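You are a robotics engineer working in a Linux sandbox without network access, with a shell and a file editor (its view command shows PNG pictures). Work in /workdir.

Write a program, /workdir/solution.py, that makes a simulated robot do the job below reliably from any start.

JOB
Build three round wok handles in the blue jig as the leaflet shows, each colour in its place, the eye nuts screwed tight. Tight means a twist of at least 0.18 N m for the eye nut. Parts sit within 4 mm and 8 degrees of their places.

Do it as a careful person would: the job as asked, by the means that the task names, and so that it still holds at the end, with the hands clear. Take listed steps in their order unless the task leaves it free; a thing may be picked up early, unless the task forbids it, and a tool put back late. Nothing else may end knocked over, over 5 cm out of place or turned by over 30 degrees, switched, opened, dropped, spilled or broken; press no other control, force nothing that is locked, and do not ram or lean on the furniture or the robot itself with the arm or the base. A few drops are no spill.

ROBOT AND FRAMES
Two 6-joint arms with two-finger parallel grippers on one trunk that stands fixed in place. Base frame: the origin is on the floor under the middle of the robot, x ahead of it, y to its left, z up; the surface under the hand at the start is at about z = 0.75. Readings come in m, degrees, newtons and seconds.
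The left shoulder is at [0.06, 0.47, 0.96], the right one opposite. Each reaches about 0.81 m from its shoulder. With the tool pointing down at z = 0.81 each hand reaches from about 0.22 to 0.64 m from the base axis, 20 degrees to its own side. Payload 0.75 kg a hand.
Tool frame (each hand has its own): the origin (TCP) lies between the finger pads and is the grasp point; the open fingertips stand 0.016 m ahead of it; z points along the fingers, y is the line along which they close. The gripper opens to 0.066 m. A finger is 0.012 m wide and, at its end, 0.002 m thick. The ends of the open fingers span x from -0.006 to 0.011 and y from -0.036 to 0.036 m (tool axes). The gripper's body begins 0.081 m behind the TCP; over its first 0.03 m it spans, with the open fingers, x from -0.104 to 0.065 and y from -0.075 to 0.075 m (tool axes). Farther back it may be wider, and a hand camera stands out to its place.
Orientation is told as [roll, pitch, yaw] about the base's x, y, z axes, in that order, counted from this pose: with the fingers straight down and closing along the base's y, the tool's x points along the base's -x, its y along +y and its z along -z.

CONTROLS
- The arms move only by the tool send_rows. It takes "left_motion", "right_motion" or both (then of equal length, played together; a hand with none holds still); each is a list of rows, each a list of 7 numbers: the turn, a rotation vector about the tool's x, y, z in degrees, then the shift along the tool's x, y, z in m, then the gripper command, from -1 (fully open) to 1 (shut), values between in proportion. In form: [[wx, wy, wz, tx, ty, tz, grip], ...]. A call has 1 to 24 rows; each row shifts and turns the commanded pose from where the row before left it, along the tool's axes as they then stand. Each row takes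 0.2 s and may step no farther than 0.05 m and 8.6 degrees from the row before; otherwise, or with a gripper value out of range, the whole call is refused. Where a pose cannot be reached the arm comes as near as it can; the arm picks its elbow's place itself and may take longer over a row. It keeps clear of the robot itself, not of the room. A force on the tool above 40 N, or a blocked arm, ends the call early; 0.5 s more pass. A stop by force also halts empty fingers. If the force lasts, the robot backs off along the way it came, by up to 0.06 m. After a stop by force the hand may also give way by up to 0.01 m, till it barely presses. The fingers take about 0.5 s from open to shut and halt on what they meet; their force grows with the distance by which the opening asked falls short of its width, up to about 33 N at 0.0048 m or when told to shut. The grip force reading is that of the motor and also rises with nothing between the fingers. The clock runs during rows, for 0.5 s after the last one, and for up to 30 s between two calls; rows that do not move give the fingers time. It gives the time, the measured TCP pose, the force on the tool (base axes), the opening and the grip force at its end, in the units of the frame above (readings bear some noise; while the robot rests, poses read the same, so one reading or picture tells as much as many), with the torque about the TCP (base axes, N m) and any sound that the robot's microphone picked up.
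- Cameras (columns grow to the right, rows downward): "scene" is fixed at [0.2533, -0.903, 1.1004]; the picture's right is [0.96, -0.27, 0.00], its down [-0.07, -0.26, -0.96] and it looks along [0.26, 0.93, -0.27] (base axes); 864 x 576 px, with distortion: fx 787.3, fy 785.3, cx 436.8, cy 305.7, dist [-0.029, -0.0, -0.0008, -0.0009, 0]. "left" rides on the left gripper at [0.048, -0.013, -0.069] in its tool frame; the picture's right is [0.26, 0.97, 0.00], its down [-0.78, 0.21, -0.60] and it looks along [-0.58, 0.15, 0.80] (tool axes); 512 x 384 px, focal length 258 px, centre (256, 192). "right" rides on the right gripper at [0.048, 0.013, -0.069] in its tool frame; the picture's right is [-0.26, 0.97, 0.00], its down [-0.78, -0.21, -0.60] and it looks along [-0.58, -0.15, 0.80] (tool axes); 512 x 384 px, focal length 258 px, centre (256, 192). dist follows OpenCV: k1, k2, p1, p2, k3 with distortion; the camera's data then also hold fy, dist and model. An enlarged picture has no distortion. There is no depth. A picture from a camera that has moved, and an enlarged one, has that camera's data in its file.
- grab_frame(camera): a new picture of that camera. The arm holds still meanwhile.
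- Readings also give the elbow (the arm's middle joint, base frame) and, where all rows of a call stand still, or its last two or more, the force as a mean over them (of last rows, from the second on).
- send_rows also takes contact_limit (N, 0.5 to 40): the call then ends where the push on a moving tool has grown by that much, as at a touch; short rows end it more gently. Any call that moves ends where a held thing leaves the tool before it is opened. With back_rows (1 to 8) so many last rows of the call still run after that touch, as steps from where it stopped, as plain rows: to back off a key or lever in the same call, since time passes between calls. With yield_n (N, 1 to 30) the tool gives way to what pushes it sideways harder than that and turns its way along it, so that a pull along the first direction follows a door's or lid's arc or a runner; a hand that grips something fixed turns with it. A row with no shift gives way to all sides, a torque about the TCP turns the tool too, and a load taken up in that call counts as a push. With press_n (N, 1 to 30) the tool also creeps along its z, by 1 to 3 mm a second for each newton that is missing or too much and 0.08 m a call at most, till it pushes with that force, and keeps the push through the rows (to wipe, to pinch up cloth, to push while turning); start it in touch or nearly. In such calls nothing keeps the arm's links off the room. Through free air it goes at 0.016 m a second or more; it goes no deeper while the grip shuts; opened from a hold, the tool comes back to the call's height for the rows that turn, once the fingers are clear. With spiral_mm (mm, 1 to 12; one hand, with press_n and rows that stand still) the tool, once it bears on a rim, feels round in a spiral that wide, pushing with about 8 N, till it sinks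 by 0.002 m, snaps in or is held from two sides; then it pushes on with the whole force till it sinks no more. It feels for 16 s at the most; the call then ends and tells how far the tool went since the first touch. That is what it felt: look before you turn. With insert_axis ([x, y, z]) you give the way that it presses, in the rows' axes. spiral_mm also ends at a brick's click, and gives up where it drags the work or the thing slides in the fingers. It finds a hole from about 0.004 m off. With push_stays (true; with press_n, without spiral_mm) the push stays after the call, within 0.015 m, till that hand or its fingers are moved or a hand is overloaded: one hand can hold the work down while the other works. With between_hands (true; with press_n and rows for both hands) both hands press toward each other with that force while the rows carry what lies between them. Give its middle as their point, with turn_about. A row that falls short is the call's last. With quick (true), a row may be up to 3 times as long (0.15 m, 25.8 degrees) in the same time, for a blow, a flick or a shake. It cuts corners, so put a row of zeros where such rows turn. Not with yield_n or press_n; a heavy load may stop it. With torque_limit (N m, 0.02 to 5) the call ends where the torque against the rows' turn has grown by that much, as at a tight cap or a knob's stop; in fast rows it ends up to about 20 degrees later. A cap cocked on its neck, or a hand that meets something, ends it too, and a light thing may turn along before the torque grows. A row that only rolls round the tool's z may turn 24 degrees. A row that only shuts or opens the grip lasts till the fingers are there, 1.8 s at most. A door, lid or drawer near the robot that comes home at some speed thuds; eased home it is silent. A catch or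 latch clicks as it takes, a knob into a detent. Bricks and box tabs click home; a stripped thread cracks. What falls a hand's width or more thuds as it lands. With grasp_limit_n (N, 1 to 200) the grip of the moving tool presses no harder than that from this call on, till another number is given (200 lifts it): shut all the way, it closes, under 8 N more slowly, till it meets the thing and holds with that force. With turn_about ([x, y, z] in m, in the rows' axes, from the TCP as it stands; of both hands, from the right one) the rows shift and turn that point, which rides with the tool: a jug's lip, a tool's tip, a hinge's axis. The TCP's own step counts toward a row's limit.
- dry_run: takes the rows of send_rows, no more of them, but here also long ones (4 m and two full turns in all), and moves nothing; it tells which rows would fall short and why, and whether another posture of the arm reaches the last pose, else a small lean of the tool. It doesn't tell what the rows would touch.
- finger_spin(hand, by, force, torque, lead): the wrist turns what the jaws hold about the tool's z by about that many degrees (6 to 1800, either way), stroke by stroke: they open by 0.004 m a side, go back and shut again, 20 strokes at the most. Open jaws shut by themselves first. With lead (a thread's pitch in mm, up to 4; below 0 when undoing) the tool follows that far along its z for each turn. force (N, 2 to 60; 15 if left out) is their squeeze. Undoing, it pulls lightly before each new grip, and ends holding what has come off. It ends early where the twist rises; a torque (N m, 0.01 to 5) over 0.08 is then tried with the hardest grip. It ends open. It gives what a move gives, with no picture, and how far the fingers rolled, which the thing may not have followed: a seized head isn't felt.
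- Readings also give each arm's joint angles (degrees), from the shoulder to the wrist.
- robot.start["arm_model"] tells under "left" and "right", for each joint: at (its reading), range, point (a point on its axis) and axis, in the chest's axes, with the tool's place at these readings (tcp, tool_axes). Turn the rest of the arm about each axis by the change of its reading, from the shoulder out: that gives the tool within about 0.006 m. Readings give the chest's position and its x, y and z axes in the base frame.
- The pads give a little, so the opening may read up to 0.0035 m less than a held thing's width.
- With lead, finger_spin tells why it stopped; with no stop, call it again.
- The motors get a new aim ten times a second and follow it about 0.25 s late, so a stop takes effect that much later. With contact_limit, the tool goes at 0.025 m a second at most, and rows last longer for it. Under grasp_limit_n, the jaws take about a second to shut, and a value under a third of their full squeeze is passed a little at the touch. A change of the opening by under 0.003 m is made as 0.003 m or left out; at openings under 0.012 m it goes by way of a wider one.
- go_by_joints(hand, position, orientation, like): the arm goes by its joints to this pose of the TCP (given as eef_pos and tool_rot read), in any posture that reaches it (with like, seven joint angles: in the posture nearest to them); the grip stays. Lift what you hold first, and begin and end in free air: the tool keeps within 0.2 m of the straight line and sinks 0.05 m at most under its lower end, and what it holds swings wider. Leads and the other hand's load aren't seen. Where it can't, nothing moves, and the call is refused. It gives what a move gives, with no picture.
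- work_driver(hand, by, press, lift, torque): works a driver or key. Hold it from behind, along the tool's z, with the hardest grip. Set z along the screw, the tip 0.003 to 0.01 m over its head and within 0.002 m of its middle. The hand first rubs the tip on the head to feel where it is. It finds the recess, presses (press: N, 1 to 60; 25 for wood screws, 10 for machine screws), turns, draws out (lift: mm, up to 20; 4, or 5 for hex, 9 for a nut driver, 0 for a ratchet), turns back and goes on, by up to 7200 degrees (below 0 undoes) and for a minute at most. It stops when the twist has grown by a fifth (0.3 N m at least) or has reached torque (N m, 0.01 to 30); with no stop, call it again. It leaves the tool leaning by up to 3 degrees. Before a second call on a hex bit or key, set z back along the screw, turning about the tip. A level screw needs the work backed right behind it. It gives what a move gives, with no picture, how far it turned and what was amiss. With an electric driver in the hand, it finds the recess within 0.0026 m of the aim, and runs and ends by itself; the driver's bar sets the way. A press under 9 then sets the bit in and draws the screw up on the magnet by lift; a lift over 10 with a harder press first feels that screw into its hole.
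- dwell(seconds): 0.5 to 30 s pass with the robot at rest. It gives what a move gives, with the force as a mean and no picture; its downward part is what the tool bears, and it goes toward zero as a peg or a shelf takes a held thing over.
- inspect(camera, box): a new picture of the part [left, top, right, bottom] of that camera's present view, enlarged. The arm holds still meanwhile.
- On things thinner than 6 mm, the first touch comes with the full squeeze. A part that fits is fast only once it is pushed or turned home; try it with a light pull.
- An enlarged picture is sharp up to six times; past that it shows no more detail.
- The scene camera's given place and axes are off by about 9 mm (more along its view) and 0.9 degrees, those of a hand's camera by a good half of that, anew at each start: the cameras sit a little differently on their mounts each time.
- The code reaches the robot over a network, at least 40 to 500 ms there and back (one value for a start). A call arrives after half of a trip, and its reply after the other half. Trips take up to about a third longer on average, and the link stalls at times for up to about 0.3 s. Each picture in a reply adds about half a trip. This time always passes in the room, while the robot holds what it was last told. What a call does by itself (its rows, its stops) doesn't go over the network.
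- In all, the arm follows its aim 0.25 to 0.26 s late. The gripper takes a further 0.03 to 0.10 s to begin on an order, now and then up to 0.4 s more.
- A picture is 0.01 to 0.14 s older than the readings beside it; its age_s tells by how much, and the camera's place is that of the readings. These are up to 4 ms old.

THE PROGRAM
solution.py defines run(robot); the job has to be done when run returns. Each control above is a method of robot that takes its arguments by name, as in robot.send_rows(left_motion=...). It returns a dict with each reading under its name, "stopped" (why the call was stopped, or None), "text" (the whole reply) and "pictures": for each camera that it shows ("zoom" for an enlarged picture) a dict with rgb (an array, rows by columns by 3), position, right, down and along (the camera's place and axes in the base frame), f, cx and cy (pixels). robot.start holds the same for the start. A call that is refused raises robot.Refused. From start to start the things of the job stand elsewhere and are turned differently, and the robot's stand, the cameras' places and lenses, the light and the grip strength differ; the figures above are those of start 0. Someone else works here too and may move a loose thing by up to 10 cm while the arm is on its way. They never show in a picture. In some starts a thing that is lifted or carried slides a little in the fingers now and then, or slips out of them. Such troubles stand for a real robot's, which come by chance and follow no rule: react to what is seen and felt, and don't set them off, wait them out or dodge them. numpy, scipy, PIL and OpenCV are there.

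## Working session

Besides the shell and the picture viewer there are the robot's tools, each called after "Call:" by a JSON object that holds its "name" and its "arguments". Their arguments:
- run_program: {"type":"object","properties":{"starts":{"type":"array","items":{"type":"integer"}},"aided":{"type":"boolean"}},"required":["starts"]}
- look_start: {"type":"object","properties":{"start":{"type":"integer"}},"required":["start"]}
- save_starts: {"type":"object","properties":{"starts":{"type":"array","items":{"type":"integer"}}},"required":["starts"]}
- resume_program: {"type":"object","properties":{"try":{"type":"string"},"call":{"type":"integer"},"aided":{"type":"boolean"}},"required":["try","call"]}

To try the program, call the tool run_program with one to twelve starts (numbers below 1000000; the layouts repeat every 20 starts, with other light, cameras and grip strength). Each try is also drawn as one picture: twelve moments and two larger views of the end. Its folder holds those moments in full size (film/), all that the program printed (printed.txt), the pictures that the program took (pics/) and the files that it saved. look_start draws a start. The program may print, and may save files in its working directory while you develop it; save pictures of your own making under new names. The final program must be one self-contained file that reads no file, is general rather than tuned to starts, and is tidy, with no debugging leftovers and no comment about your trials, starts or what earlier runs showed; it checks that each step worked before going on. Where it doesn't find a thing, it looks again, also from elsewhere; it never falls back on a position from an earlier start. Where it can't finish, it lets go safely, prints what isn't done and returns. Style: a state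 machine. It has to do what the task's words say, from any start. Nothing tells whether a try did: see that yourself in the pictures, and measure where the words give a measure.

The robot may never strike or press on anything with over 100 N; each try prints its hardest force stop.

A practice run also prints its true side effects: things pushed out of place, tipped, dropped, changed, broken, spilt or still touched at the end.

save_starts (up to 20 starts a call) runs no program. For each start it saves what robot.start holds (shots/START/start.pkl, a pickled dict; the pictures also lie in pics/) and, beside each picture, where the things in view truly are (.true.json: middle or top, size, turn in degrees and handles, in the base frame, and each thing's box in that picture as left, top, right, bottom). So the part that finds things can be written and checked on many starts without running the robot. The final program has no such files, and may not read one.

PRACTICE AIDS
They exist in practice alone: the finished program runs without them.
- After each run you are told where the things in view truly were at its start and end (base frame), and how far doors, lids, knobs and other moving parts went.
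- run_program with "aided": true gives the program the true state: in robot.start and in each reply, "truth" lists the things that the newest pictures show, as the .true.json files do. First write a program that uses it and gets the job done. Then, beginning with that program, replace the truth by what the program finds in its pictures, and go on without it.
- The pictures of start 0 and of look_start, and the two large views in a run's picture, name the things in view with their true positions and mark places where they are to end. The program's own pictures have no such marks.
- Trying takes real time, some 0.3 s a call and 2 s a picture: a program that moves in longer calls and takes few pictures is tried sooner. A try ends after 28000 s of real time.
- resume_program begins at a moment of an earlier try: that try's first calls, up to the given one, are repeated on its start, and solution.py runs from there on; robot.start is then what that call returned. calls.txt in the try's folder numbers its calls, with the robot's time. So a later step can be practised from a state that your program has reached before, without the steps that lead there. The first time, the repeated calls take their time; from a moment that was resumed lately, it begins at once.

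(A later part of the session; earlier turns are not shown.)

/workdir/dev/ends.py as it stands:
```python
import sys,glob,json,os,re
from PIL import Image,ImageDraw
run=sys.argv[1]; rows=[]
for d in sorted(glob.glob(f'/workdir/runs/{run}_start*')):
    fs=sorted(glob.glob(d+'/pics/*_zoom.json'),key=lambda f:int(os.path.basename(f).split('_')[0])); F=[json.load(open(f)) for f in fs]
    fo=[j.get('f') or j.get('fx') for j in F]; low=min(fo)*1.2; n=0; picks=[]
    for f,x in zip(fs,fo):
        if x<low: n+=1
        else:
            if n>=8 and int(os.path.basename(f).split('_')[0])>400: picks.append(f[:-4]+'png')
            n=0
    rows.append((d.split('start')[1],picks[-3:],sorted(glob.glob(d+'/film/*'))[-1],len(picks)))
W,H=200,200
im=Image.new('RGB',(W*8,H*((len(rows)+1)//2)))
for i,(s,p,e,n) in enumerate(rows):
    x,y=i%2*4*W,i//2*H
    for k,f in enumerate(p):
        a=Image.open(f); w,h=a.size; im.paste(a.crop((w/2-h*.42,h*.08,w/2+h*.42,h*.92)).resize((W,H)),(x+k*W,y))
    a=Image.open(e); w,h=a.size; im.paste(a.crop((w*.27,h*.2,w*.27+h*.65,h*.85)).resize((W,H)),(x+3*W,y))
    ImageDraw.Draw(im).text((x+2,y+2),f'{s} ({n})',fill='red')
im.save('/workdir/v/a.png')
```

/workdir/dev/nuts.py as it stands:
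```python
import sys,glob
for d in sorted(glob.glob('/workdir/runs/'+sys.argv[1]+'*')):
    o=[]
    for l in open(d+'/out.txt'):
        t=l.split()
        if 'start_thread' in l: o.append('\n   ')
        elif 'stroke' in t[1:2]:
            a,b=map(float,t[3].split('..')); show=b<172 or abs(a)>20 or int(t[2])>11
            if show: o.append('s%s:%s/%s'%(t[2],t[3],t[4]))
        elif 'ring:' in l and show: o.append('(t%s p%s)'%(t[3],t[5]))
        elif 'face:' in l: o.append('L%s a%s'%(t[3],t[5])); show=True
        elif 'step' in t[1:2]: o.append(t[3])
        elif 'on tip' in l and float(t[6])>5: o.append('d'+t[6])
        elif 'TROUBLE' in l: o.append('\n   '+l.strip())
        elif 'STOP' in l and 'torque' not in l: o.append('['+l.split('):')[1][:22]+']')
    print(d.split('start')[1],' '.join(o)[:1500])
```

Call:
{"name": "run_program", "arguments": {"starts": [112,113,114,115,116,117,118,119,126,132,135,138], "aided": true}}

```text
start 112: the program ran to its end; ended at 2281 s after 984 calls; force stops 0; side effects: none; picture: runs/036_start112/film.png
truly, at the start (base frame, m): socket rod middle [0.623, 0.185, 0.834], turned -90.0 degrees; flame guard middle [0.54, 0.193, 0.756], turned -60.0 degrees; beech long grip middle [0.72, -0.334, 0.781], turned -85.0 degrees; red grip band middle [0.571, -0.049, 0.756], turned -66.0 degrees; green grip end middle [0.599, -0.413, 0.765], turned -70.0 degrees; socket rod middle [0.623, 0.125, 0.834], turned -90.0 degrees; flame guard middle [0.546, 0.123, 0.756], turned -104.0 degrees; green long grip middle [0.633, -0.485, 0.781], turned -70.0 degrees; black grip end middle [0.459, -0.378, 0.765], turned -129.0 degrees; socket rod middle [0.623, 0.065, 0.834], turned -90.0 degrees; flame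 guard middle [0.552, 0.045, 0.756], turned -74.0 degrees; black long grip middle [0.727, -0.247, 0.781], turned -73.0 degrees; yellow grip band middle [0.418, -0.001, 0.756], turned -76.0 degrees; beech grip end middle [0.596, -0.339, 0.765], turned -112.0 degrees; eye nut middle [0.476, -0.298, 0.77], turned -71.0 degrees; eye nut middle [0.399, -0.401, 0.77], turned -124.0 degrees
truly, at the end (base frame, m): socket rod middle [0.498, -0.215, 0.836], turned -94.0 degrees; flame guard middle [0.498, -0.215, 0.797], turned -141.0 degrees; beech long grip middle [0.498, -0.045, 0.834], turned -42.0 degrees; red grip band middle [0.498, -0.045, 0.871], turned -70.0 degrees; green grip end middle [0.498, -0.045, 0.892], turned -38.0 degrees; socket rod middle [0.498, -0.13, 0.836], turned -94.0 degrees; flame guard middle [0.498, -0.13, 0.797], turned -154.0 degrees; green long grip middle [0.498, -0.13, 0.834], turned -40.0 degrees; white grip band middle [0.498, -0.13, 0.871], turned -148.0 degrees; black grip end middle [0.498, -0.13, 0.892], turned -117.0 degrees; socket rod middle [0.498, -0.045, 0.836], turned -94.0 degrees; flame guard middle [0.498, -0.045, 0.797], turned -73.0 degrees; black long grip middle [0.498, -0.215, 0.834], turned -102.0 degrees; yellow grip band middle [0.498, -0.215, 0.871], turned -109.0 degrees; beech grip end middle [0.498, -0.215, 0.892], turned -122.0 degrees; eye nut middle [0.498, -0.045, 0.927], turned -163.0 degrees
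The steel socket rod is at place 1.
The steel socket rod is at place 3.
The steel socket rod is at place 1.
The steel socket rod is at place 2.
The steel socket rod is at place 1.
The steel flame guard is at place 3.
The steel flame guard is at place 2.
The steel flame guard is at place 1.
The black long grip is at place 3.
The green long grip is at place 2.
The beech long grip is at place 1.
The yellow grip band is at place 3.
The white grip band is at place 2.
The red grip band is at place 1.
The beech grip end is at place 3.
The black grip end is at place 2.
The green grip end is at place 1.
The chrome eye nut at place 3 is tight.
The chrome eye nut at place 2 is tight.
The chrome eye nut at place 1 is tight.
The three handles are built.

start 113: the program ran to its end; ended at 2067 s after 971 calls; force stops 0; side effects: none; picture: runs/036_start113/film.png
truly, at the start (base frame, m): socket rod middle [0.623, 0.285, 0.834], turned -90.0 degrees; flame guard middle [0.515, 0.336, 0.756], turned -80.0 degrees; beech long grip middle [0.592, -0.264, 0.781], turned -70.0 degrees; red grip band middle [0.356, 0.119, 0.756], turned -90.0 degrees; green grip end middle [0.592, -0.361, 0.765], turned -81.0 degrees; socket rod middle [0.623, 0.225, 0.834], turned -90.0 degrees; flame guard middle [0.532, 0.23, 0.756], turned -75.0 degrees; green long grip middle [0.691, -0.334, 0.781], turned -116.0 degrees; white grip band middle [0.385, 0.176, 0.756], turned -104.0 degrees; black grip end middle [0.611, -0.207, 0.765], turned -56.0 degrees; socket rod middle [0.623, 0.165, 0.834], turned -90.0 degrees; flame guard middle [0.584, 0.099, 0.756], turned -90.0 degrees; black long grip middle [0.58, -0.129, 0.781], turned -92.0 degrees; yellow grip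 band middle [0.456, 0.164, 0.756], turned -60.0 degrees; beech grip end middle [0.53, -0.248, 0.765], turned -70.0 degrees; eye nut middle [0.408, -0.21, 0.77], turned -59.0 degrees
truly, at the end (base frame, m): socket rod middle [0.498, -0.115, 0.836], turned -93.0 degrees; flame guard middle [0.499, -0.03, 0.797], turned -68.0 degrees; beech long grip middle [0.498, 0.055, 0.834], turned -11.0 degrees; red grip band middle [0.498, 0.055, 0.871], turned -71.0 degrees; green grip end middle [0.498, 0.055, 0.892], turned 1.0 degrees; socket rod middle [0.498, -0.03, 0.836], turned -93.0 degrees; flame guard middle [0.498, -0.115, 0.797], turned 176.0 degrees; green long grip middle [0.498, -0.03, 0.834], turned -84.0 degrees; white grip band middle [0.498, -0.03, 0.871], turned -84.0 degrees; black grip end middle [0.498, -0.03, 0.892], turned -52.0 degrees; socket rod middle [0.498, 0.055, 0.836], turned -90.0 degrees; flame guard middle [0.498, 0.055, 0.797], turned -142.0 degrees; black long grip middle [0.498, -0.115, 0.834], turned -108.0 degrees; yellow grip band middle [0.498, -0.115, 0.871], turned -139.0 degrees; beech grip end middle [0.498, -0.115, 0.892], turned -76.0 degrees; eye nut middle [0.498, 0.055, 0.927], turned -115.0 degrees
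The steel socket rod is at place 2.
The steel socket rod is at place 3.
The steel socket rod is at place 2.
The steel socket rod is at place 1.
The steel flame guard is at place 3.
The steel flame guard is at place 2.
The steel flame guard is at place 1.
The black long grip is at place 3.
The green long grip is at place 2.
The beech long grip is at place 1.
The yellow grip band is at place 3.
The white grip band is at place 2.
The red grip band is at place 1.
The beech grip end is at place 3.
The black grip end is at place 2.
The green grip end is at place 1.
The chrome eye nut at place 3 is tight.
The chrome eye nut at place 2 is tight.
The chrome eye nut at place 1 is tight.
The three handles are built.

start 114: the program ran to its end; ended at 1977 s after 918 calls; force stops 0; side effects: none; picture: runs/036_start114/film.png
truly, at the start (base frame, m): socket rod middle [0.623, 0.285, 0.834], turned -90.0 degrees; flame guard middle [0.545, 0.313, 0.756], turned -69.0 degrees; beech long grip middle [0.597, -0.272, 0.781], turned -86.0 degrees; red grip band middle [0.409, 0.102, 0.756], turned -78.0 degrees; green grip end middle [0.555, -0.384, 0.765], turned -76.0 degrees; socket rod middle [0.623, 0.225, 0.834], turned -90.0 degrees; flame guard middle [0.575, 0.09, 0.756], turned -98.0 degrees; green long grip middle [0.669, -0.332, 0.781], turned -92.0 degrees; white grip band middle [0.46, 0.288, 0.756], turned -66.0 degrees; black grip end middle [0.498, -0.279, 0.765], turned -113.0 degrees; socket rod middle [0.623, 0.165, 0.834], turned -90.0 degrees; flame guard middle [0.551, 0.157, 0.756], turned -61.0 degrees; black long grip middle [0.59, -0.154, 0.781], turned -76.0 degrees; yellow grip band middle [0.471, 0.171, 0.756], turned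 -124.0 degrees; beech grip end middle [0.618, -0.213, 0.765], turned -98.0 degrees; eye nut middle [0.43, -0.172, 0.77], turned -85.0 degrees
truly, at the end (base frame, m): socket rod middle [0.498, -0.115, 0.836], turned -92.0 degrees; flame guard middle [0.498, 0.055, 0.797], turned -116.0 degrees; beech long grip middle [0.498, 0.055, 0.834], turned -91.0 degrees; red grip band middle [0.498, 0.055, 0.871], turned -83.0 degrees; green grip end middle [0.498, 0.055, 0.892], turned -105.0 degrees; socket rod middle [0.498, -0.03, 0.836], turned -93.0 degrees; flame guard middle [0.498, -0.115, 0.797], turned 139.0 degrees; green long grip middle [0.498, -0.03, 0.834], turned -88.0 degrees; white grip band middle [0.498, -0.03, 0.871], turned -149.0 degrees; black grip end middle [0.498, -0.03, 0.892], turned -77.0 degrees; socket rod middle [0.498, 0.055, 0.836], turned -92.0 degrees; flame guard middle [0.498, -0.03, 0.797], turned -60.0 degrees; black long grip middle [0.498, -0.115, 0.834], turned -102.0 degrees; yellow grip band middle [0.498, -0.115, 0.871], turned 167.0 degrees; beech grip end middle [0.498, -0.115, 0.892], turned -101.0 degrees; eye nut middle [0.498, -0.115, 0.927], turned -164.0 degrees
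The steel socket rod is at place 2.
The steel socket rod is at place 3.
The steel socket rod is at place 2.
The steel socket rod is at place 1.
The steel flame guard is at place 3.
The steel flame guard is at place 2.
The steel flame guard is at place 1.
The black long grip is at place 3.
The green long grip is at place 2.
The beech long grip is at place 1.
The yellow grip band is at place 3.
The white grip band is at place 2.
The red grip band is at place 1.
The beech grip end is at place 3.
The black grip end is at place 2.
The green grip end is at place 1.
The chrome eye nut at place 3 is tight.
The chrome eye nut at place 2 is tight.
The chrome eye nut at place 1 is tight.
The three handles are built.

start 115: the program ran to its end; ended at 2332 s after 1000 calls; force stops 0; side effects: none; picture: runs/036_start115/film.png
truly, at the start (base frame, m): socket rod middle [0.623, 0.285, 0.834], turned -90.0 degrees; flame guard middle [0.532, 0.33, 0.756], turned -58.0 degrees; beech long grip middle [0.704, -0.266, 0.781], turned -55.0 degrees; red grip band middle [0.419, 0.168, 0.756], turned -80.0 degrees; green grip end middle [0.507, -0.371, 0.765], turned -100.0 degrees; socket rod middle [0.623, 0.225, 0.834], turned -90.0 degrees; flame guard middle [0.55, 0.259, 0.756], turned -103.0 degrees; green long grip middle [0.598, -0.371, 0.781], turned -108.0 degrees; white grip band middle [0.347, 0.268, 0.756], turned -78.0 degrees; black grip end middle [0.465, -0.294, 0.765], turned -65.0 degrees; socket rod middle [0.623, 0.165, 0.834], turned -90.0 degrees; flame guard middle [0.62, 0.084, 0.756], turned -103.0 degrees; black long grip middle [0.569, -0.12, 0.781], turned -89.0 degrees; yellow grip band middle [0.491, 0.243, 0.756],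 turned -97.0 degrees; beech grip end middle [0.538, -0.232, 0.765], turned -56.0 degrees; eye nut middle [0.329, -0.168, 0.77], turned -83.0 degrees
truly, at the end (base frame, m): socket rod middle [0.498, -0.115, 0.836], turned -92.0 degrees; flame guard middle [0.498, -0.115, 0.797], turned -154.0 degrees; beech long grip middle [0.498, 0.055, 0.834], turned -59.0 degrees; red grip band middle [0.498, 0.055, 0.871], turned -74.0 degrees; green grip end middle [0.498, 0.055, 0.892], turned -25.0 degrees; socket rod middle [0.498, -0.03, 0.836], turned -93.0 degrees; flame guard middle [0.498, -0.03, 0.797], turned -160.0 degrees; green long grip middle [0.498, -0.03, 0.834], turned -92.0 degrees; white grip band middle [0.498, -0.03, 0.871], turned -69.0 degrees; black grip end middle [0.498, -0.03, 0.892], turned -95.0 degrees; socket rod middle [0.498, 0.055, 0.836], turned -92.0 degrees; flame guard middle [0.498, 0.055, 0.797], turned -118.0 degrees; black long grip middle [0.498, -0.115, 0.834], turned -118.0 degrees; yellow grip band middle [0.498, -0.115, 0.871], turned -174.0 degrees; beech grip end middle [0.498, -0.115, 0.892], turned -66.0 degrees; eye nut middle [0.498, -0.03, 0.927], turned -168.0 degrees
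The steel socket rod is at place 2.
The steel socket rod is at place 3.
The steel socket rod is at place 2.
The steel socket rod is at place 1.
The steel flame guard is at place 3.
The steel flame guard is at place 2.
The steel flame guard is at place 1.
The black long grip is at place 3.
The green long grip is at place 2.
The beech long grip is at place 1.
The yellow grip band is at place 3.
The white grip band is at place 2.
The red grip band is at place 1.
The beech grip end is at place 3.
The black grip end is at place 2.
The green grip end is at place 1.
The chrome eye nut at place 3 is tight.
The chrome eye nut at place 2 is tight.
The chrome eye nut at place 1 is tight.
The three handles are built.

start 116: the program ran to its end; ended at 2074 s after 998 calls; force stops 0; side effects: none; picture: runs/036_start116/film.png
truly, at the start (base frame, m): socket rod middle [0.623, 0.285, 0.834], turned -90.0 degrees; flame guard middle [0.541, 0.309, 0.756], turned -75.0 degrees; beech long grip middle [0.636, -0.271, 0.781], turned -59.0 degrees; red grip band middle [0.43, 0.167, 0.756], turned -91.0 degrees; green grip end middle [0.402, -0.299, 0.765], turned -78.0 degrees; socket rod middle [0.623, 0.225, 0.834], turned -90.0 degrees; flame guard middle [0.555, 0.23, 0.756], turned -100.0 degrees; green long grip middle [0.713, -0.29, 0.781], turned -59.0 degrees; white grip band middle [0.461, 0.294, 0.756], turned -83.0 degrees; black grip end middle [0.456, -0.267, 0.765], turned -98.0 degrees; socket rod middle [0.623, 0.165, 0.834], turned -90.0 degrees; flame guard middle [0.617, 0.063, 0.756], turned -74.0 degrees; black long grip middle [0.653, -0.183, 0.781], turned -120.0 degrees; yellow grip band middle [0.505, 0.143, 0.756], turned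 -78.0 degrees; beech grip end middle [0.576, -0.083, 0.765], turned -51.0 degrees; eye nut middle [0.43, -0.136, 0.77], turned -83.0 degrees
truly, at the end (base frame, m): socket rod middle [0.498, -0.115, 0.836], turned -94.0 degrees; flame guard middle [0.498, 0.055, 0.797], turned -139.0 degrees; beech long grip middle [0.498, 0.055, 0.834], turned -16.0 degrees; red grip band middle [0.498, 0.055, 0.871], turned -113.0 degrees; green grip end middle [0.498, 0.056, 0.892], turned -12.0 degrees; socket rod middle [0.498, -0.03, 0.836], turned -94.0 degrees; flame guard middle [0.498, -0.03, 0.797], turned -174.0 degrees; green long grip middle [0.498, -0.03, 0.834], turned -17.0 degrees; white grip band middle [0.498, -0.03, 0.871], turned -161.0 degrees; black grip end middle [0.498, -0.03, 0.892], turned -117.0 degrees; socket rod middle [0.498, 0.055, 0.836], turned -93.0 degrees; flame guard middle [0.498, -0.115, 0.797], turned -86.0 degrees; black long grip middle [0.498, -0.115, 0.834], turned -22.0 degrees; yellow grip band middle [0.498, -0.115, 0.871], turned -101.0 degrees; beech grip end middle [0.498, -0.115, 0.892], turned -101.0 degrees; eye nut middle [0.498, -0.03, 0.927], turned -156.0 degrees
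The steel socket rod is at place 2.
The steel socket rod is at place 3.
The steel socket rod is at place 2.
The steel socket rod is at place 1.
The steel flame guard is at place 3.
The steel flame guard is at place 2.
The steel flame guard is at place 1.
Trouble: the black long grip is not in the fingers
The black long grip is at place 3.
The green long grip is at place 2.
The beech long grip is at place 1.
The yellow grip band is at place 3.
The white grip band is at place 2.
The red grip band is at place 1.
The beech grip end is at place 3.
The black grip end is at place 2.
The green grip end is at place 1.
The chrome eye nut at place 3 is tight.
The chrome eye nut at place 2 is tight.
The chrome eye nut at place 1 is tight.
The three handles are built.

start 117: the program ran to its end; ended at 2034 s after 1002 calls; force stops 1, the hardest at 40 N; side effects: none; picture: runs/036_start117/film.png
truly, at the start (base frame, m): socket rod middle [0.623, 0.285, 0.834], turned -90.0 degrees; flame guard middle [0.53, 0.329, 0.756], turned -94.0 degrees; beech long grip middle [0.618, -0.266, 0.781], turned -102.0 degrees; red grip band middle [0.444, 0.146, 0.756], turned -81.0 degrees; green grip end middle [0.479, -0.3, 0.765], turned -64.0 degrees; socket rod middle [0.623, 0.225, 0.834], turned -90.0 degrees; flame guard middle [0.537, 0.26, 0.756], turned -116.0 degrees; green long grip middle [0.545, -0.418, 0.781], turned -69.0 degrees; white grip band middle [0.462, 0.304, 0.756], turned -67.0 degrees; black grip end middle [0.435, -0.208, 0.765], turned -101.0 degrees; socket rod middle [0.623, 0.165, 0.834], turned -90.0 degrees; flame guard middle [0.577, 0.039, 0.756], turned -99.0 degrees; black long grip middle [0.579, -0.156, 0.781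], turned -98.0 degrees; yellow grip band middle [0.549, 0.162, 0.756], turned -79.0 degrees; beech grip end middle [0.498, -0.198, 0.765], turned -77.0 degrees; eye nut middle [0.361, -0.147, 0.77], turned -69.0 degrees
truly, at the end (base frame, m): socket rod middle [0.498, -0.115, 0.836], turned -93.0 degrees; flame guard middle [0.498, 0.055, 0.797], turned -170.0 degrees; beech long grip middle [0.498, 0.055, 0.834], turned -62.0 degrees; red grip band middle [0.498, 0.055, 0.871], turned -103.0 degrees; green grip end middle [0.498, 0.055, 0.892], turned -116.0 degrees; socket rod middle [0.498, -0.03, 0.836], turned -94.0 degrees; flame guard middle [0.498, -0.03, 0.797], turned -145.0 degrees; green long grip middle [0.498, -0.03, 0.834], turned -30.0 degrees; white grip band middle [0.498, -0.03, 0.871], turned -64.0 degrees; black grip end middle [0.498, -0.03, 0.892], turned -79.0 degrees; socket rod middle [0.498, 0.055, 0.836], turned -93.0 degrees; flame guard middle [0.498, -0.115, 0.797], turned 176.0 degrees; black long grip middle [0.498, -0.115, 0.834], turned -129.0 degrees; yellow grip band middle [0.498, -0.115, 0.871], turned -151.0 degrees; beech grip end middle [0.497, -0.115, 0.892], turned -141.0 degrees; eye nut middle [0.498, -0.03, 0.927], turned -166.0 degrees
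The steel socket rod is at place 2.
The steel socket rod is at place 3.
The steel socket rod is at place 2.
The steel socket rod is at place 1.
The steel flame guard is at place 3.
Trouble: the steel flame guard is not in the fingers
The steel flame guard is at place 2.
The steel flame guard is at place 1.
The black long grip is at place 3.
The green long grip is at place 2.
The beech long grip is at place 1.
Trouble: the yellow grip band is not where it was
The yellow grip band is at place 3.
The white grip band is at place 2.
The red grip band is at place 1.
The beech grip end is at place 3.
The black grip end is at place 2.
The green grip end is at place 1.
The chrome eye nut at place 3 is tight.
The chrome eye nut at place 2 is tight.
The chrome eye nut at place 1 is tight.
The three handles are built.

start 118: the program ran to its end; ended at 2140 s after 926 calls; force stops 0; side effects: none; picture: runs/036_start118/film.png
truly, at the start (base frame, m): socket rod middle [0.623, 0.285, 0.834], turned -90.0 degrees; flame guard middle [0.549, 0.299, 0.756], turned -68.0 degrees; beech long grip middle [0.605, -0.225, 0.781], turned -65.0 degrees; red grip band middle [0.354, 0.157, 0.756], turned -114.0 degrees; green grip end middle [0.441, -0.234, 0.765], turned -89.0 degrees; socket rod middle [0.623, 0.225, 0.834], turned -90.0 degrees; flame guard middle [0.528, 0.227, 0.756], turned -83.0 degrees; green long grip middle [0.664, -0.368, 0.781], turned -119.0 degrees; white grip band middle [0.338, 0.309, 0.756], turned -119.0 degrees; black grip end middle [0.594, -0.284, 0.765], turned -103.0 degrees; socket rod middle [0.623, 0.165, 0.834], turned -90.0 degrees; flame guard middle [0.532, 0.145, 0.756], turned -85.0 degrees; black long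 grip middle [0.609, -0.139, 0.781], turned -90.0 degrees; yellow grip band middle [0.445, 0.257, 0.756], turned -57.0 degrees; beech grip end middle [0.544, -0.236, 0.765], turned -86.0 degrees; eye nut middle [0.389, -0.099, 0.77], turned -52.0 degrees
truly, at the end (base frame, m): socket rod middle [0.498, -0.115, 0.836], turned -94.0 degrees; flame guard middle [0.498, -0.03, 0.797], turned -94.0 degrees; beech long grip middle [0.498, 0.055, 0.834], turned -63.0 degrees; red grip band middle [0.498, 0.055, 0.871], turned -102.0 degrees; green grip end middle [0.498, 0.055, 0.892], turned -17.0 degrees; socket rod middle [0.498, -0.03, 0.836], turned -94.0 degrees; flame guard middle [0.498, -0.115, 0.797], turned -176.0 degrees; green long grip middle [0.498, -0.03, 0.834], turned -81.0 degrees; white grip band middle [0.498, -0.03, 0.871], turned -93.0 degrees; black grip end middle [0.498, -0.03, 0.892], turned -91.0 degrees; socket rod middle [0.498, 0.055, 0.836], turned -93.0 degrees; flame guard middle [0.498, 0.055, 0.797], turned -57.0 degrees; black long grip middle [0.498, -0.116, 0.834], turned -86.0 degrees; yellow grip band middle [0.498, -0.116, 0.871], turned -118.0 degrees; beech grip end middle [0.498, -0.116, 0.892], turned -93.0 degrees; eye nut middle [0.498, 0.055, 0.927], turned -72.0 degrees
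The steel socket rod is at place 2.
The steel socket rod is at place 3.
The steel socket rod is at place 2.
The steel socket rod is at place 1.
The steel flame guard is at place 3.
Trouble: the steel flame guard is not where it was
The steel flame guard is at place 2.
The steel flame guard is at place 1.
The black long grip is at place 3.
The green long grip is at place 2.
The beech long grip is at place 1.
The yellow grip band is at place 3.
The white grip band is at place 2.
The red grip band is at place 1.
The beech grip end is at place 3.
The black grip end is at place 2.
The green grip end is at place 1.
The chrome eye nut at place 3 is tight.
The chrome eye nut at place 2 is tight.
The chrome eye nut at place 1 is tight.
The three handles are built.

start 119: the program ran to its end; ended at 2036 s after 926 calls; force stops 0; side effects: none; picture: runs/036_start119/film.png
truly, at the start (base frame, m): socket rod middle [0.623, 0.285, 0.834], turned -90.0 degrees; flame guard middle [0.549, 0.343, 0.756], turned -77.0 degrees; beech long grip middle [0.652, -0.287, 0.781], turned -78.0 degrees; red grip band middle [0.375, 0.067, 0.756], turned -75.0 degrees; green grip end middle [0.395, -0.364, 0.765], turned -97.0 degrees; socket rod middle [0.623, 0.225, 0.834], turned -90.0 degrees; flame guard middle [0.552, 0.226, 0.756], turned -79.0 degrees; green long grip middle [0.711, -0.297, 0.781], turned -111.0 degrees; white grip band middle [0.406, 0.319, 0.756], turned -88.0 degrees; black grip end middle [0.538, -0.312, 0.765], turned -80.0 degrees; socket rod middle [0.623, 0.165, 0.834], turned -90.0 degrees; flame guard middle [0.513, 0.165, 0.756], turned -89.0 degrees; black long grip middle [0.594, -0.229, 0.781], turned -69.0 degrees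; yellow grip band middle [0.495, 0.266, 0.756], turned -84.0 degrees; beech grip end middle [0.598, -0.171, 0.765], turned -58.0 degrees; eye nut middle [0.389, -0.086, 0.77], turned -53.0 degrees
truly, at the end (base frame, m): socket rod middle [0.498, -0.115, 0.836], turned -93.0 degrees; flame guard middle [0.498, 0.055, 0.797], turned -132.0 degrees; beech long grip middle [0.498, 0.055, 0.834], turned -39.0 degrees; red grip band middle [0.498, 0.055, 0.871], turned -78.0 degrees; green grip end middle [0.498, 0.055, 0.892], turned -18.0 degrees; socket rod middle [0.498, -0.03, 0.836], turned -93.0 degrees; flame guard middle [0.498, -0.03, 0.797], turned -54.0 degrees; green long grip middle [0.498, -0.029, 0.834], turned -66.0 degrees; white grip band middle [0.498, -0.029, 0.871], turned -70.0 degrees; black grip end middle [0.498, -0.029, 0.892], turned -70.0 degrees; socket rod middle [0.498, 0.055, 0.836], turned -93.0 degrees; flame guard middle [0.498, -0.115, 0.797], turned -176.0 degrees; black long grip middle [0.499, -0.115, 0.834], turned -76.0 degrees; yellow grip band middle [0.498, -0.115, 0.871], turned -167.0 degrees; beech grip end middle [0.499, -0.115, 0.892], turned 20.0 degrees; eye nut middle [0.498, 0.055, 0.927], turned -79.0 degrees
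The steel socket rod is at place 2.
The steel socket rod is at place 3.
The steel socket rod is at place 2.
The steel socket rod is at place 1.
The steel flame guard is at place 3.
Trouble: the steel flame guard is not where it was
The steel flame guard is at place 2.
The steel flame guard is at place 1.
The black long grip is at place 3.
The green long grip is at place 2.
The beech long grip is at place 1.
The yellow grip band is at place 3.
The white grip band is at place 2.
The red grip band is at place 1.
The beech grip end is at place 3.
The black grip end is at place 2.
The green grip end is at place 1.
The chrome eye nut at place 3 is tight.
The chrome eye nut at place 2 is tight.
The chrome eye nut at place 1 is tight.
The three handles are built.

start 126: the program ran to its end; ended at 1867 s after 911 calls; force stops 0; side effects: none; picture: runs/036_start126/film.png
truly, at the start (base frame, m): socket rod middle [0.623, 0.285, 0.834], turned -90.0 degrees; flame guard middle [0.529, 0.305, 0.756], turned -75.0 degrees; beech long grip middle [0.665, -0.222, 0.781], turned -103.0 degrees; red grip band middle [0.586, 0.046, 0.756], turned -58.0 degrees; green grip end middle [0.521, -0.405, 0.765], turned -106.0 degrees; socket rod middle [0.623, 0.225, 0.834], turned -90.0 degrees; flame guard middle [0.418, 0.096, 0.756], turned -96.0 degrees; green long grip middle [0.586, -0.394, 0.781], turned -117.0 degrees; white grip band middle [0.406, 0.255, 0.756], turned -74.0 degrees; black grip end middle [0.474, -0.203, 0.765], turned -66.0 degrees; socket rod middle [0.623, 0.165, 0.834], turned -90.0 degrees; flame guard middle [0.543, 0.19, 0.756], turned -56.0 degrees; black long grip middle [0.616, -0.204, 0.781], turned -93.0 degrees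; yellow grip band middle [0.425, 0.18, 0.756], turned -104.0 degrees; beech grip end middle [0.54, -0.255, 0.765], turned -59.0 degrees; eye nut middle [0.379, -0.173, 0.77], turned -129.0 degrees
truly, at the end (base frame, m): socket rod middle [0.498, -0.115, 0.836], turned -93.0 degrees; flame guard middle [0.497, 0.055, 0.797], turned -141.0 degrees; beech long grip middle [0.498, 0.055, 0.834], turned -101.0 degrees; red grip band middle [0.498, 0.055, 0.871], turned -118.0 degrees; green grip end middle [0.498, 0.055, 0.892], turned -135.0 degrees; socket rod middle [0.498, -0.03, 0.836], turned -93.0 degrees; flame guard middle [0.498, -0.115, 0.797], turned -140.0 degrees; green long grip middle [0.498, -0.03, 0.834], turned -96.0 degrees; white grip band middle [0.498, -0.03, 0.871], turned -168.0 degrees; black grip end middle [0.498, -0.03, 0.892], turned -103.0 degrees; socket rod middle [0.498, 0.055, 0.836], turned -93.0 degrees; flame guard middle [0.499, -0.03, 0.797], turned -52.0 degrees; black long grip middle [0.498, -0.115, 0.834], turned -104.0 degrees; yellow grip band middle [0.498, -0.115, 0.871], turned -167.0 degrees; beech grip end middle [0.498, -0.115, 0.892], turned -59.0 degrees; eye nut middle [0.498, -0.115, 0.927], turned -176.0 degrees
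The steel socket rod is at place 2.
The steel socket rod is at place 3.
The steel socket rod is at place 2.
The steel socket rod is at place 1.
The steel flame guard is at place 3.
Trouble: the steel flame guard is not in the fingers
The steel flame guard is at place 2.
The steel flame guard is at place 1.
The black long grip is at place 3.
The green long grip is at place 2.
The beech long grip is at place 1.
Trouble: the yellow grip band is not where it was
The yellow grip band is at place 3.
The white grip band is at place 2.
The red grip band is at place 1.
The beech grip end is at place 3.
The black grip end is at place 2.
The green grip end is at place 1.
The chrome eye nut at place 3 is tight.
The chrome eye nut at place 2 is tight.
The chrome eye nut at place 1 is tight.
The three handles are built.

start 132: the program ran to its end; ended at 2020 s after 947 calls; force stops 0; side effects: none; picture: runs/036_start132/film.png
truly, at the start (base frame, m): socket rod middle [0.623, 0.185, 0.834], turned -90.0 degrees; flame guard middle [0.54, 0.193, 0.756], turned -60.0 degrees; beech long grip middle [0.72, -0.334, 0.781], turned -85.0 degrees; red grip band middle [0.571, -0.049, 0.756], turned -66.0 degrees; green grip end middle [0.599, -0.413, 0.765], turned -70.0 degrees; socket rod middle [0.623, 0.125, 0.834], turned -90.0 degrees; flame guard middle [0.546, 0.123, 0.756], turned -104.0 degrees; green long grip middle [0.633, -0.485, 0.781], turned -70.0 degrees; white grip band middle [0.46, 0.197, 0.756], turned -98.0 degrees; black grip end middle [0.459, -0.378, 0.765], turned -129.0 degrees; socket rod middle [0.623, 0.065, 0.834], turned -90.0 degrees; flame guard middle [0.552, 0.045, 0.756], turned -74.0 degrees; black long grip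 middle [0.727, -0.247, 0.781], turned -73.0 degrees; yellow grip band middle [0.418, -0.001, 0.756], turned -76.0 degrees; beech grip end middle [0.596, -0.339, 0.765], turned -112.0 degrees; eye nut middle [0.476, -0.298, 0.77], turned -71.0 degrees
truly, at the end (base frame, m): socket rod middle [0.498, -0.215, 0.836], turned -93.0 degrees; flame guard middle [0.498, -0.214, 0.797], turned -119.0 degrees; beech long grip middle [0.498, -0.045, 0.834], turned -43.0 degrees; red grip band middle [0.498, -0.045, 0.871], turned -69.0 degrees; green grip end middle [0.498, -0.045, 0.892], turned -38.0 degrees; socket rod middle [0.498, -0.13, 0.836], turned -92.0 degrees; flame guard middle [0.498, -0.13, 0.797], turned 179.0 degrees; green long grip middle [0.497, -0.13, 0.834], turned -39.0 degrees; white grip band middle [0.497, -0.13, 0.871], turned -147.0 degrees; black grip end middle [0.497, -0.13, 0.892], turned -111.0 degrees; socket rod middle [0.498, -0.045, 0.836], turned -93.0 degrees; flame guard middle [0.498, -0.045, 0.797], turned -74.0 degrees; black long grip middle [0.498, -0.215, 0.834], turned -77.0 degrees; yellow grip band middle [0.498, -0.215, 0.871], turned -84.0 degrees; beech grip end middle [0.498, -0.215, 0.892], turned -99.0 degrees; eye nut middle [0.498, -0.045, 0.927], turned -159.0 degrees
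The steel socket rod is at place 1.
The steel socket rod is at place 3.
The steel socket rod is at place 1.
The steel socket rod is at place 2.
The steel socket rod is at place 1.
The steel flame guard is at place 3.
Trouble: the steel flame guard is not in the fingers
The steel flame guard is at place 2.
The steel flame guard is at place 1.
The black long grip is at place 3.
The green long grip is at place 2.
The beech long grip is at place 1.
The yellow grip band is at place 3.
The white grip band is at place 2.
The red grip band is at place 1.
The beech grip end is at place 3.
The black grip end is at place 2.
The green grip end is at place 1.
The chrome eye nut at place 3 is tight.
The chrome eye nut at place 2 is tight.
The chrome eye nut at place 1 is tight.
The three handles are built.

start 135: the program ran to its end; ended at 1972 s after 954 calls; force stops 0; side effects: none; picture: runs/036_start135/film.png
truly, at the start (base frame, m): socket rod middle [0.623, 0.285, 0.834], turned -90.0 degrees; flame guard middle [0.532, 0.33, 0.756], turned -58.0 degrees; beech long grip middle [0.704, -0.266, 0.781], turned -55.0 degrees; red grip band middle [0.419, 0.168, 0.756], turned -80.0 degrees; green grip end middle [0.507, -0.371, 0.765], turned -100.0 degrees; socket rod middle [0.623, 0.225, 0.834], turned -90.0 degrees; flame guard middle [0.55, 0.259, 0.756], turned -103.0 degrees; green long grip middle [0.598, -0.371, 0.781], turned -108.0 degrees; white grip band middle [0.347, 0.268, 0.756], turned -78.0 degrees; black grip end middle [0.465, -0.294, 0.765], turned -65.0 degrees; socket rod middle [0.623, 0.165, 0.834], turned -90.0 degrees; flame guard middle [0.62, 0.084, 0.756], turned -103.0 degrees; black long grip middle [0.569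, -0.12, 0.781], turned -89.0 degrees; yellow grip band middle [0.491, 0.243, 0.756], turned -97.0 degrees; beech grip end middle [0.538, -0.232, 0.765], turned -56.0 degrees; eye nut middle [0.329, -0.168, 0.77], turned -83.0 degrees
truly, at the end (base frame, m): socket rod middle [0.498, -0.115, 0.836], turned -94.0 degrees; flame guard middle [0.498, -0.115, 0.797], turned -156.0 degrees; beech long grip middle [0.498, 0.055, 0.834], turned -69.0 degrees; red grip band middle [0.499, 0.055, 0.871], turned -86.0 degrees; green grip end middle [0.499, 0.055, 0.892], turned -20.0 degrees; socket rod middle [0.498, -0.03, 0.836], turned -93.0 degrees; flame guard middle [0.498, -0.03, 0.797], turned -162.0 degrees; green long grip middle [0.498, -0.03, 0.834], turned -94.0 degrees; white grip band middle [0.498, -0.03, 0.871], turned -67.0 degrees; black grip end middle [0.498, -0.03, 0.892], turned -93.0 degrees; socket rod middle [0.498, 0.055, 0.836], turned -94.0 degrees; flame guard middle [0.498, 0.055, 0.797], turned -128.0 degrees; black long grip middle [0.498, -0.115, 0.834], turned -127.0 degrees; yellow grip band middle [0.498, -0.115, 0.871], turned -170.0 degrees; beech grip end middle [0.498, -0.115, 0.892], turned -58.0 degrees; eye nut middle [0.498, -0.03, 0.927], turned -164.0 degrees
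The steel socket rod is at place 2.
The steel socket rod is at place 3.
The steel socket rod is at place 2.
The steel socket rod is at place 1.
The steel flame guard is at place 3.
The steel flame guard is at place 2.
The steel flame guard is at place 1.
The black long grip is at place 3.
The green long grip is at place 2.
The beech long grip is at place 1.
The yellow grip band is at place 3.
The white grip band is at place 2.
The red grip band is at place 1.
The beech grip end is at place 3.
The black grip end is at place 2.
The green grip end is at place 1.
The chrome eye nut at place 3 is tight.
The chrome eye nut at place 2 is tight.
The chrome eye nut at place 1 is tight.
The three handles are built.

start 138: the program ran to its end; ended at 1800 s after 874 calls; force stops 0; side effects: none; picture: runs/036_start138/film.png
truly, at the start (base frame, m): socket rod middle [0.623, 0.285, 0.834], turned -90.0 degrees; flame guard middle [0.548, 0.299, 0.756], turned -68.0 degrees; beech long grip middle [0.605, -0.225, 0.781], turned -65.0 degrees; red grip band middle [0.354, 0.158, 0.756], turned -114.0 degrees; green grip end middle [0.441, -0.234, 0.765], turned -89.0 degrees; socket rod middle [0.623, 0.225, 0.834], turned -90.0 degrees; flame guard middle [0.528, 0.227, 0.756], turned -83.0 degrees; green long grip middle [0.664, -0.368, 0.781], turned -119.0 degrees; white grip band middle [0.338, 0.309, 0.756], turned -119.0 degrees; black grip end middle [0.594, -0.283, 0.765], turned -103.0 degrees; socket rod middle [0.623, 0.165, 0.834], turned -90.0 degrees; flame guard middle [0.532, 0.146, 0.756], turned -85.0 degrees; black long grip middle [0.609, -0.139, 0.781], turned -90.0 degrees; yellow grip band middle [0.445, 0.257, 0.756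], turned -57.0 degrees; beech grip end middle [0.544, -0.236, 0.765], turned -86.0 degrees; eye nut middle [0.389, -0.098, 0.77], turned -52.0 degrees
truly, at the end (base frame, m): socket rod middle [0.498, -0.115, 0.836], turned -94.0 degrees; flame guard middle [0.499, -0.115, 0.797], turned 179.0 degrees; beech long grip middle [0.498, 0.055, 0.834], turned -76.0 degrees; red grip band middle [0.498, 0.055, 0.871], turned -108.0 degrees; green grip end middle [0.498, 0.055, 0.892], turned -30.0 degrees; socket rod middle [0.498, -0.03, 0.836], turned -93.0 degrees; flame guard middle [0.498, 0.055, 0.797], turned -126.0 degrees; green long grip middle [0.498, -0.03, 0.834], turned -97.0 degrees; white grip band middle [0.498, -0.03, 0.871], turned -108.0 degrees; black grip end middle [0.498, -0.03, 0.892], turned -98.0 degrees; socket rod middle [0.498, 0.055, 0.836], turned -93.0 degrees; flame guard middle [0.497, -0.03, 0.797], turned -110.0 degrees; black long grip middle [0.498, -0.115, 0.834], turned -97.0 degrees; yellow grip band middle [0.498, -0.115, 0.871], turned -133.0 degrees; beech grip end middle [0.498, -0.115, 0.892], turned -97.0 degrees; eye nut middle [0.498, 0.055, 0.927], turned -70.0 degrees
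The steel socket rod is at place 2.
The steel socket rod is at place 3.
The steel socket rod is at place 2.
The steel socket rod is at place 1.
The steel flame guard is at place 3.
The steel flame guard is at place 2.
The steel flame guard is at place 1.
The black long grip is at place 3.
The green long grip is at place 2.
The beech long grip is at place 1.
The yellow grip band is at place 3.
The white grip band is at place 2.
The red grip band is at place 1.
The beech grip end is at place 3.
The black grip end is at place 2.
The green grip end is at place 1.
The chrome eye nut at place 3 is tight.
The chrome eye nut at place 2 is tight.
The chrome eye nut at place 1 is tight.
The three handles are built.
```

```bash
cd /workdir; grep -B7 -A4 "STOP.*force\|STOP.* N" runs/036_start117/out.txt | cut -c1-200 | head -40; echo; grep -h STOP runs/036_*/out.txt | sed 's/^\[[0-9]*\] //; s/row [0-9]*/row/; s/[0-9.]\+/N/g' | cut -c1-110 | sort | uniq -c; grep -c "entered False" runs/036_*/out.txt | tr '\n' ' ' | sed 's/runs.036_start//g; s/.out.txt//g'; echo; for s in 116 117 126 132; do grep -B4 -A5 "TROUBLE.*not in the fingers" runs/036_start$s/out.txt | cut -c1-170; echo; done
```

```text
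[887]   standing [-0.98  2.39  0.    0.73] 0.60 [([0.498, -0.03, 0.927], -166.0, 0, [0.907, 0.947])]
[892]   grip off [-0.43 -1.24  1.32] 0.0025
[894]   in hand [-5.96  0.07  2.11] [ -0.51 -10.45  -0.44] 0.72 0.0025 [([0.498, -0.03, 0.927], -166.0, 0, [0.907, 0.947])]
[896] post_watcher
[897]   in hand [-0.14  0.23  0.67] [-0.29  0.33  0.4 ] 0.69 0.0025 [([0.498, -0.03, 0.927], -166.0, 0, [0.907, 0.947])]
[900]   measure [-0.   -0.35] bias [-0.93  0.49] tilt [ 2.04 -1.93] [ 1.51 -1.11] spin [ 0.12 -0.79] sup [0.62 0.72 0.7  0.7 ] det -0.95
[900]     miss [-0.41  0.05] gap 8.6 askew 2.8
[901] STOP send_rows stopped in row 3 (left hand): the force on the tool passed its limit at 40 N (the readings are from after the stop); the commanded pose is now the measured one
[901]     miss [-0.21  0.33] gap 7.1 askew 1.7
[906]   entered False -6.4 [([0.498, -0.03, 0.927], -166.0, 0, [0.907, 0.947])]
[907]   on tip: aside -0.4 sunk 3.9 0.69 0.78
[907] start_thread

      1 STOP send_rows stopped in row (left hand): the force on the tool passed its limit at N N (the readings are fro
     10 STOP send_rows stopped in row (left hand): the held thing left the tool; the commanded pose is now the measure
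     11 STOP send_rows stopped in row (left hand): the torque grew by the amount asked; the commanded pose is now the 
      9 STOP send_rows stopped in row (right hand): the held thing left the tool; the commanded pose is now the measur
     43 STOP send_rows stopped in row (right hand): the torque grew by the amount asked; the commanded pose is now the
112:6 113:3 114:3 115:7 116:3 117:4 118:3 119:4 126:3 132:3 135:5 138:3 
[316]   standing [ 2.35 -1.15 -0.99  0.  ] 0.66 [([0.653, -0.183, 0.781], -120.0, 0, [0.75, 0.812])]
[320]   grip off [1.35 0.24 0.87] 0.0308
[322]   in hand [11.05  0.51 13.37] [-0.55  0.96  0.36] 0.75 0.0289 [([0.65, -0.185, 0.791], -128.0, 0, [0.76, 0.822])]
[323] STOP send_rows stopped in row 7 (right hand): the held thing left the tool; the commanded pose is now the measured one
[323] TROUBLE carry the black long grip is not in the fingers
[323] recover
[325] search_nearby
[336]   found black long grip [ 657.29 -171.8   765.7 ] FALLEN 120 0.77
[336]   truth [([0.636, -0.271, 0.781], -59.0, 0, [0.75, 0.812])]
[336] approach right black long grip to None lean 30 az 30 cost 18.3 [ 0.63 -0.19  0.77] t 770.2

[269] approach left steel flame guard to 1 lean 38 az -54 cost 4.5 [0.54 0.26 0.75] t 582.9
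[274]   standing [-1.74  0.55  0.55  0.  ] 0.69 [([0.537, 0.26, 0.756], -116.0, 0, [0.75, 0.762])]
[281]   grip off [ 1.33 -0.86  0.91] 0.0299
[282] STOP send_rows stopped in row 7 (left hand): the held thing left the tool; the commanded pose is now the measured one
[282] TROUBLE grasp the steel flame guard is not in the fingers
[282] recover
[284] search_nearby
[295]   found steel flame guard [539.5  261.41 756.  ]  0 0.72
[295]   truth [([0.539, 0.261, 0.756], -121.0, 0, [0.75, 0.762])]
[295] approach left steel flame guard to 1 lean 38 az -54 cost 4.5 [0.54 0.26 0.75] t 640.6

[233]   standing [-0.45  0.59 -0.46 -0.  ] 0.68 [([0.543, 0.19, 0.756], -56.0, 0, [0.75, 0.762])]
[237]   grip off [ 0.56 -0.72  0.98] 0.0291
[239]   in hand [-2.33  0.05  0.8 ] [-0.18 -0.81  0.15] 0.75 0.0291 [([0.545, 0.189, 0.792], -60.0, 1, [0.785, 0.798])]
[240] STOP send_rows stopped in row 5 (left hand): the held thing left the tool; the commanded pose is now the measured one
[240] TROUBLE carry the steel flame guard is not in the fingers
[240] recover
[243] search_nearby
[256]   found steel flame guard [531.92 208.5  756.  ]  0 0.70
[256]   truth [([0.531, 0.203, 0.756], -65.0, 0, [0.75, 0.762])]
[256] approach left steel flame guard to 1 lean 38 az -59 cost 4.3 [0.53 0.21 0.75] t 569.5

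[274]   verify [-0.3   0.73 -0.07] 0.75 [([0.497, -0.215, 0.797], -117.0, 0, [0.791, 0.803])]
[274] approach left steel flame guard to None lean 22 az -36 cost 8.9 [0.54 0.12 0.75] t 651.7
[278]   standing [-1.28  0.51  1.35  0.  ] 0.65 [([0.546, 0.123, 0.756], -104.0, 0, [0.75, 0.762])]
[286]   grip off [ 0.04  0.22 -0.8 ] 0.0
[286] TROUBLE grasp the steel flame guard is not in the fingers
[286] recover
[289] search_nearby
[302]   found steel flame guard [446.13 134.3  756.  ]  0 0.61
[302]   truth [([0.552, 0.045, 0.756], -74.0, 0, [0.75, 0.762])]
[302] approach right steel flame guard to 1 lean 46 az 57 cost 6.8 [0.45 0.13 0.75] t 723.4
```

```bash
cd /workdir && python3 dev/ends.py 036; python3 dev/nuts.py 036 | cut -c1-200 | tail -40
```

```text
116 [ the held thing left t] 
   [323] TROUBLE carry the black long grip is not in the fingers 
    s12:-1..54/0.17 (t-50 p39) s13:39..73/-0.02 (t3 p36) L16 a-2 0.06 0.45 d9.3 
    s9:0..166/-0.06 (t76 p98) s10:98..158/0.09 (t-65 p-15) s12:1..179/0.07 (t2 p-6) s13:-1..74/-0.04 (t-18 p10) s14:-1..56/0.14 (t-17 p24) L28 a-3 0.09 0.25 0.40 0.58 d9.8 
    s12:-1..45/0.03 (t-39 p27) s13:26..59/-0.08 (t-13 p40) L28 a-5 0.37 0.56 d9.7
117 [ the held thing left t] 
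   [282] TROUBLE grasp the steel flame guard is not in the fingers 
   [427] TROUBLE approach the yellow grip band is not where it was 
    [ the held thing left t] s12:1..50/0.11 (t-45 p34) s13:33..63/0.17 (t-11 p44) L16 a-3 0.32 0.61 d10.2 
    s12:-1..57/0.19 (t-38 p31) s13:31..68/-0.02 (t-8 p39) L36 a-6 0.02 0.26 0.56 d9.8 [ the force on the tool] 
    s12:-0..54/0.09 (t-51 p38) s13:38..77/-0.07 (t-12 p50) L32 a-6 0.60 d9.6
118 
   [244] TROUBLE approach the steel flame guard is not where it was 
    s12:-1..54/0.14 (t-47 p38) s13:38..76/0.02 (t-2 p41) L16 a-1 0.04 0.34 0.68 d9.4 
    [ the held thing left t] s12:-1..135/-0.05 (t-29 p16) [ the held thing left t] s13:16..67/-0.03 (t-18 p32) L36 a-4 0.07 0.18 0.31 0.44 d9.9 
    s12:1..46/0.01 (t-31 p23) [ the held thing left t] s13:23..54/0.23 (t-6 p30) L28 a-5 0.16 0.29 0.38 0.40 0.48 (t-10 p39) L32 a-6 0.19 0.43 d9.3
119 
   [267] TROUBLE approach the steel flame guard is not where it was 
    s12:-0..49/0.20 (t-50 p40) s13:40..72/0.27 (t-16 p57) L20 a-2 0.41 0.60 d9.4 
    s12:-1..64/0.18 (t-45 p35) s13:35..72/0.06 (t-10 p46) L36 a-3 0.28 0.40 0.57 d9.2 
    [ the held thing left t] s12:-1..60/0.04 (t-48 p33) [ the held thing left t] s13:34..69/0.07 (t-9 p42) L32 a-4 -0.08 0.27 0.56 d9.5
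126 [ the held thing left t] 
   [240] TROUBLE carry the steel flame guard is not in the fingers 
   [391] TROUBLE approach the yellow grip band is not where it was 
    s12:-1..40/0.13 (t-38 p34) s13:33..69/-0.08 (t-11 p45) L20 a-3 0.16 0.59 d9.2 
    s12:-1..70/-0.04 (t-42 p33) [ the held thing left t] s13:32..91/0.22 (t0 p32) L36 a-4 0.14 0.27 0.44 d10.0 
    s12:1..50/0.20 (t-43 p28) s13:28..88/0.08 (t3 p24) L24 a-3 0.03 0.23 0.44 d9.6
132 
   [286] TROUBLE grasp the steel flame guard is not in the fingers 
    s12:-1..39/0.03 (t-39 p33) s13:33..61/0.15 (t-13 p47) L4 a-1 0.50 d10.2 
    s12:-1..90/-0.05 (t88 p86) s13:85..117/0.20 (t-1 p88) L12 a2 0.03 0.07 0.49 d9.4 
    s12:-1..180/0.11 (t-33 p27) s13:27..86/0.15 (t-0 p28) L28 a-6 0.08 0.13 0.39 0.45 d9.7
135 
    s12:-1..42/-0.05 (t-45 p33) s13:32..67/0.09 (t-14 p47) L16 a-2 0.19 0.68 d8.4 
    [ the held thing left t] s11:-1..139/0.08 (t44 p-46) s12:-46..13/0.09 (t-49 p-0) s13:-0..40/0.13 (t-26 p23) s14:22..81/0.21 (t-4 p26) L36 a-8 0.11 0.12 0.27 0.33 0.41 0.54 (t-13 p38) L36 a-6 0.24 
    [ the held thing left t] s12:-1..180/0.11 (t-38 p23) s13:23..82/0.26 (t-5 p28) L32 a-6 0.04 0.28 0.45 d9.7
138 
    s12:-1..48/0.01 (t-46 p36) s13:36..73/0.12 (t-9 p47) L20 a-3 0.19 0.59 d10.0 
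    [ the held thing left t] s12:-0..65/0.05 (t-49 p37) s13:36..69/-0.11 (t-7 p44) L36 a-4 0.07 0.20 0.57 d9.6 
    s12:-1..53/-0.03 (t-44 p30) s13:30..65/0.02 (t-4 p34) L28 a-3 0.09 0.10 0.43 d9.8
```

```bash
cd /workdir && python3 - <<'EOF'
import re,glob,numpy as np
free=[];fin=[]
for f in glob.glob('runs/036_*/out.txt'):
    v=[]
    for l in open(f):
        m=re.search(r'stroke (\d+) (-?\d+)\.\.(-?\d+) (-?[\d.]+)',l)
        if m and int(m[1])<10 and int(m[3])>170: v.append(float(m[4]))
    free+=v; print(f[14:17],len(v),'mean %.2f max %.2f'%(np.mean(v),max(v)),end=' | ')
print(); print(np.percentile(free,[1,5,50,95,99,100]))
EOF
grep -n "moving parts\|went\b" runs/036_start112/printed.txt | head
```

```text
117 30 mean 0.07 max 0.16 | 119 30 mean 0.07 max 0.13 | 113 29 mean 0.07 max 0.12 | 118 30 mean 0.07 max 0.18 | 126 30 mean 0.06 max 0.15 | 138 30 mean 0.06 max 0.15 | 132 30 mean 0.07 max 0.17 | 116 29 mean 0.05 max 0.12 | 115 29 mean 0.06 max 0.15 | 114 30 mean 0.07 max 0.17 | 135 30 mean 0.07 max 0.20 | 112 30 mean 0.07 max 0.17 | 
[-0.03 -0.01  0.07  0.13  0.17  0.2 ]
```

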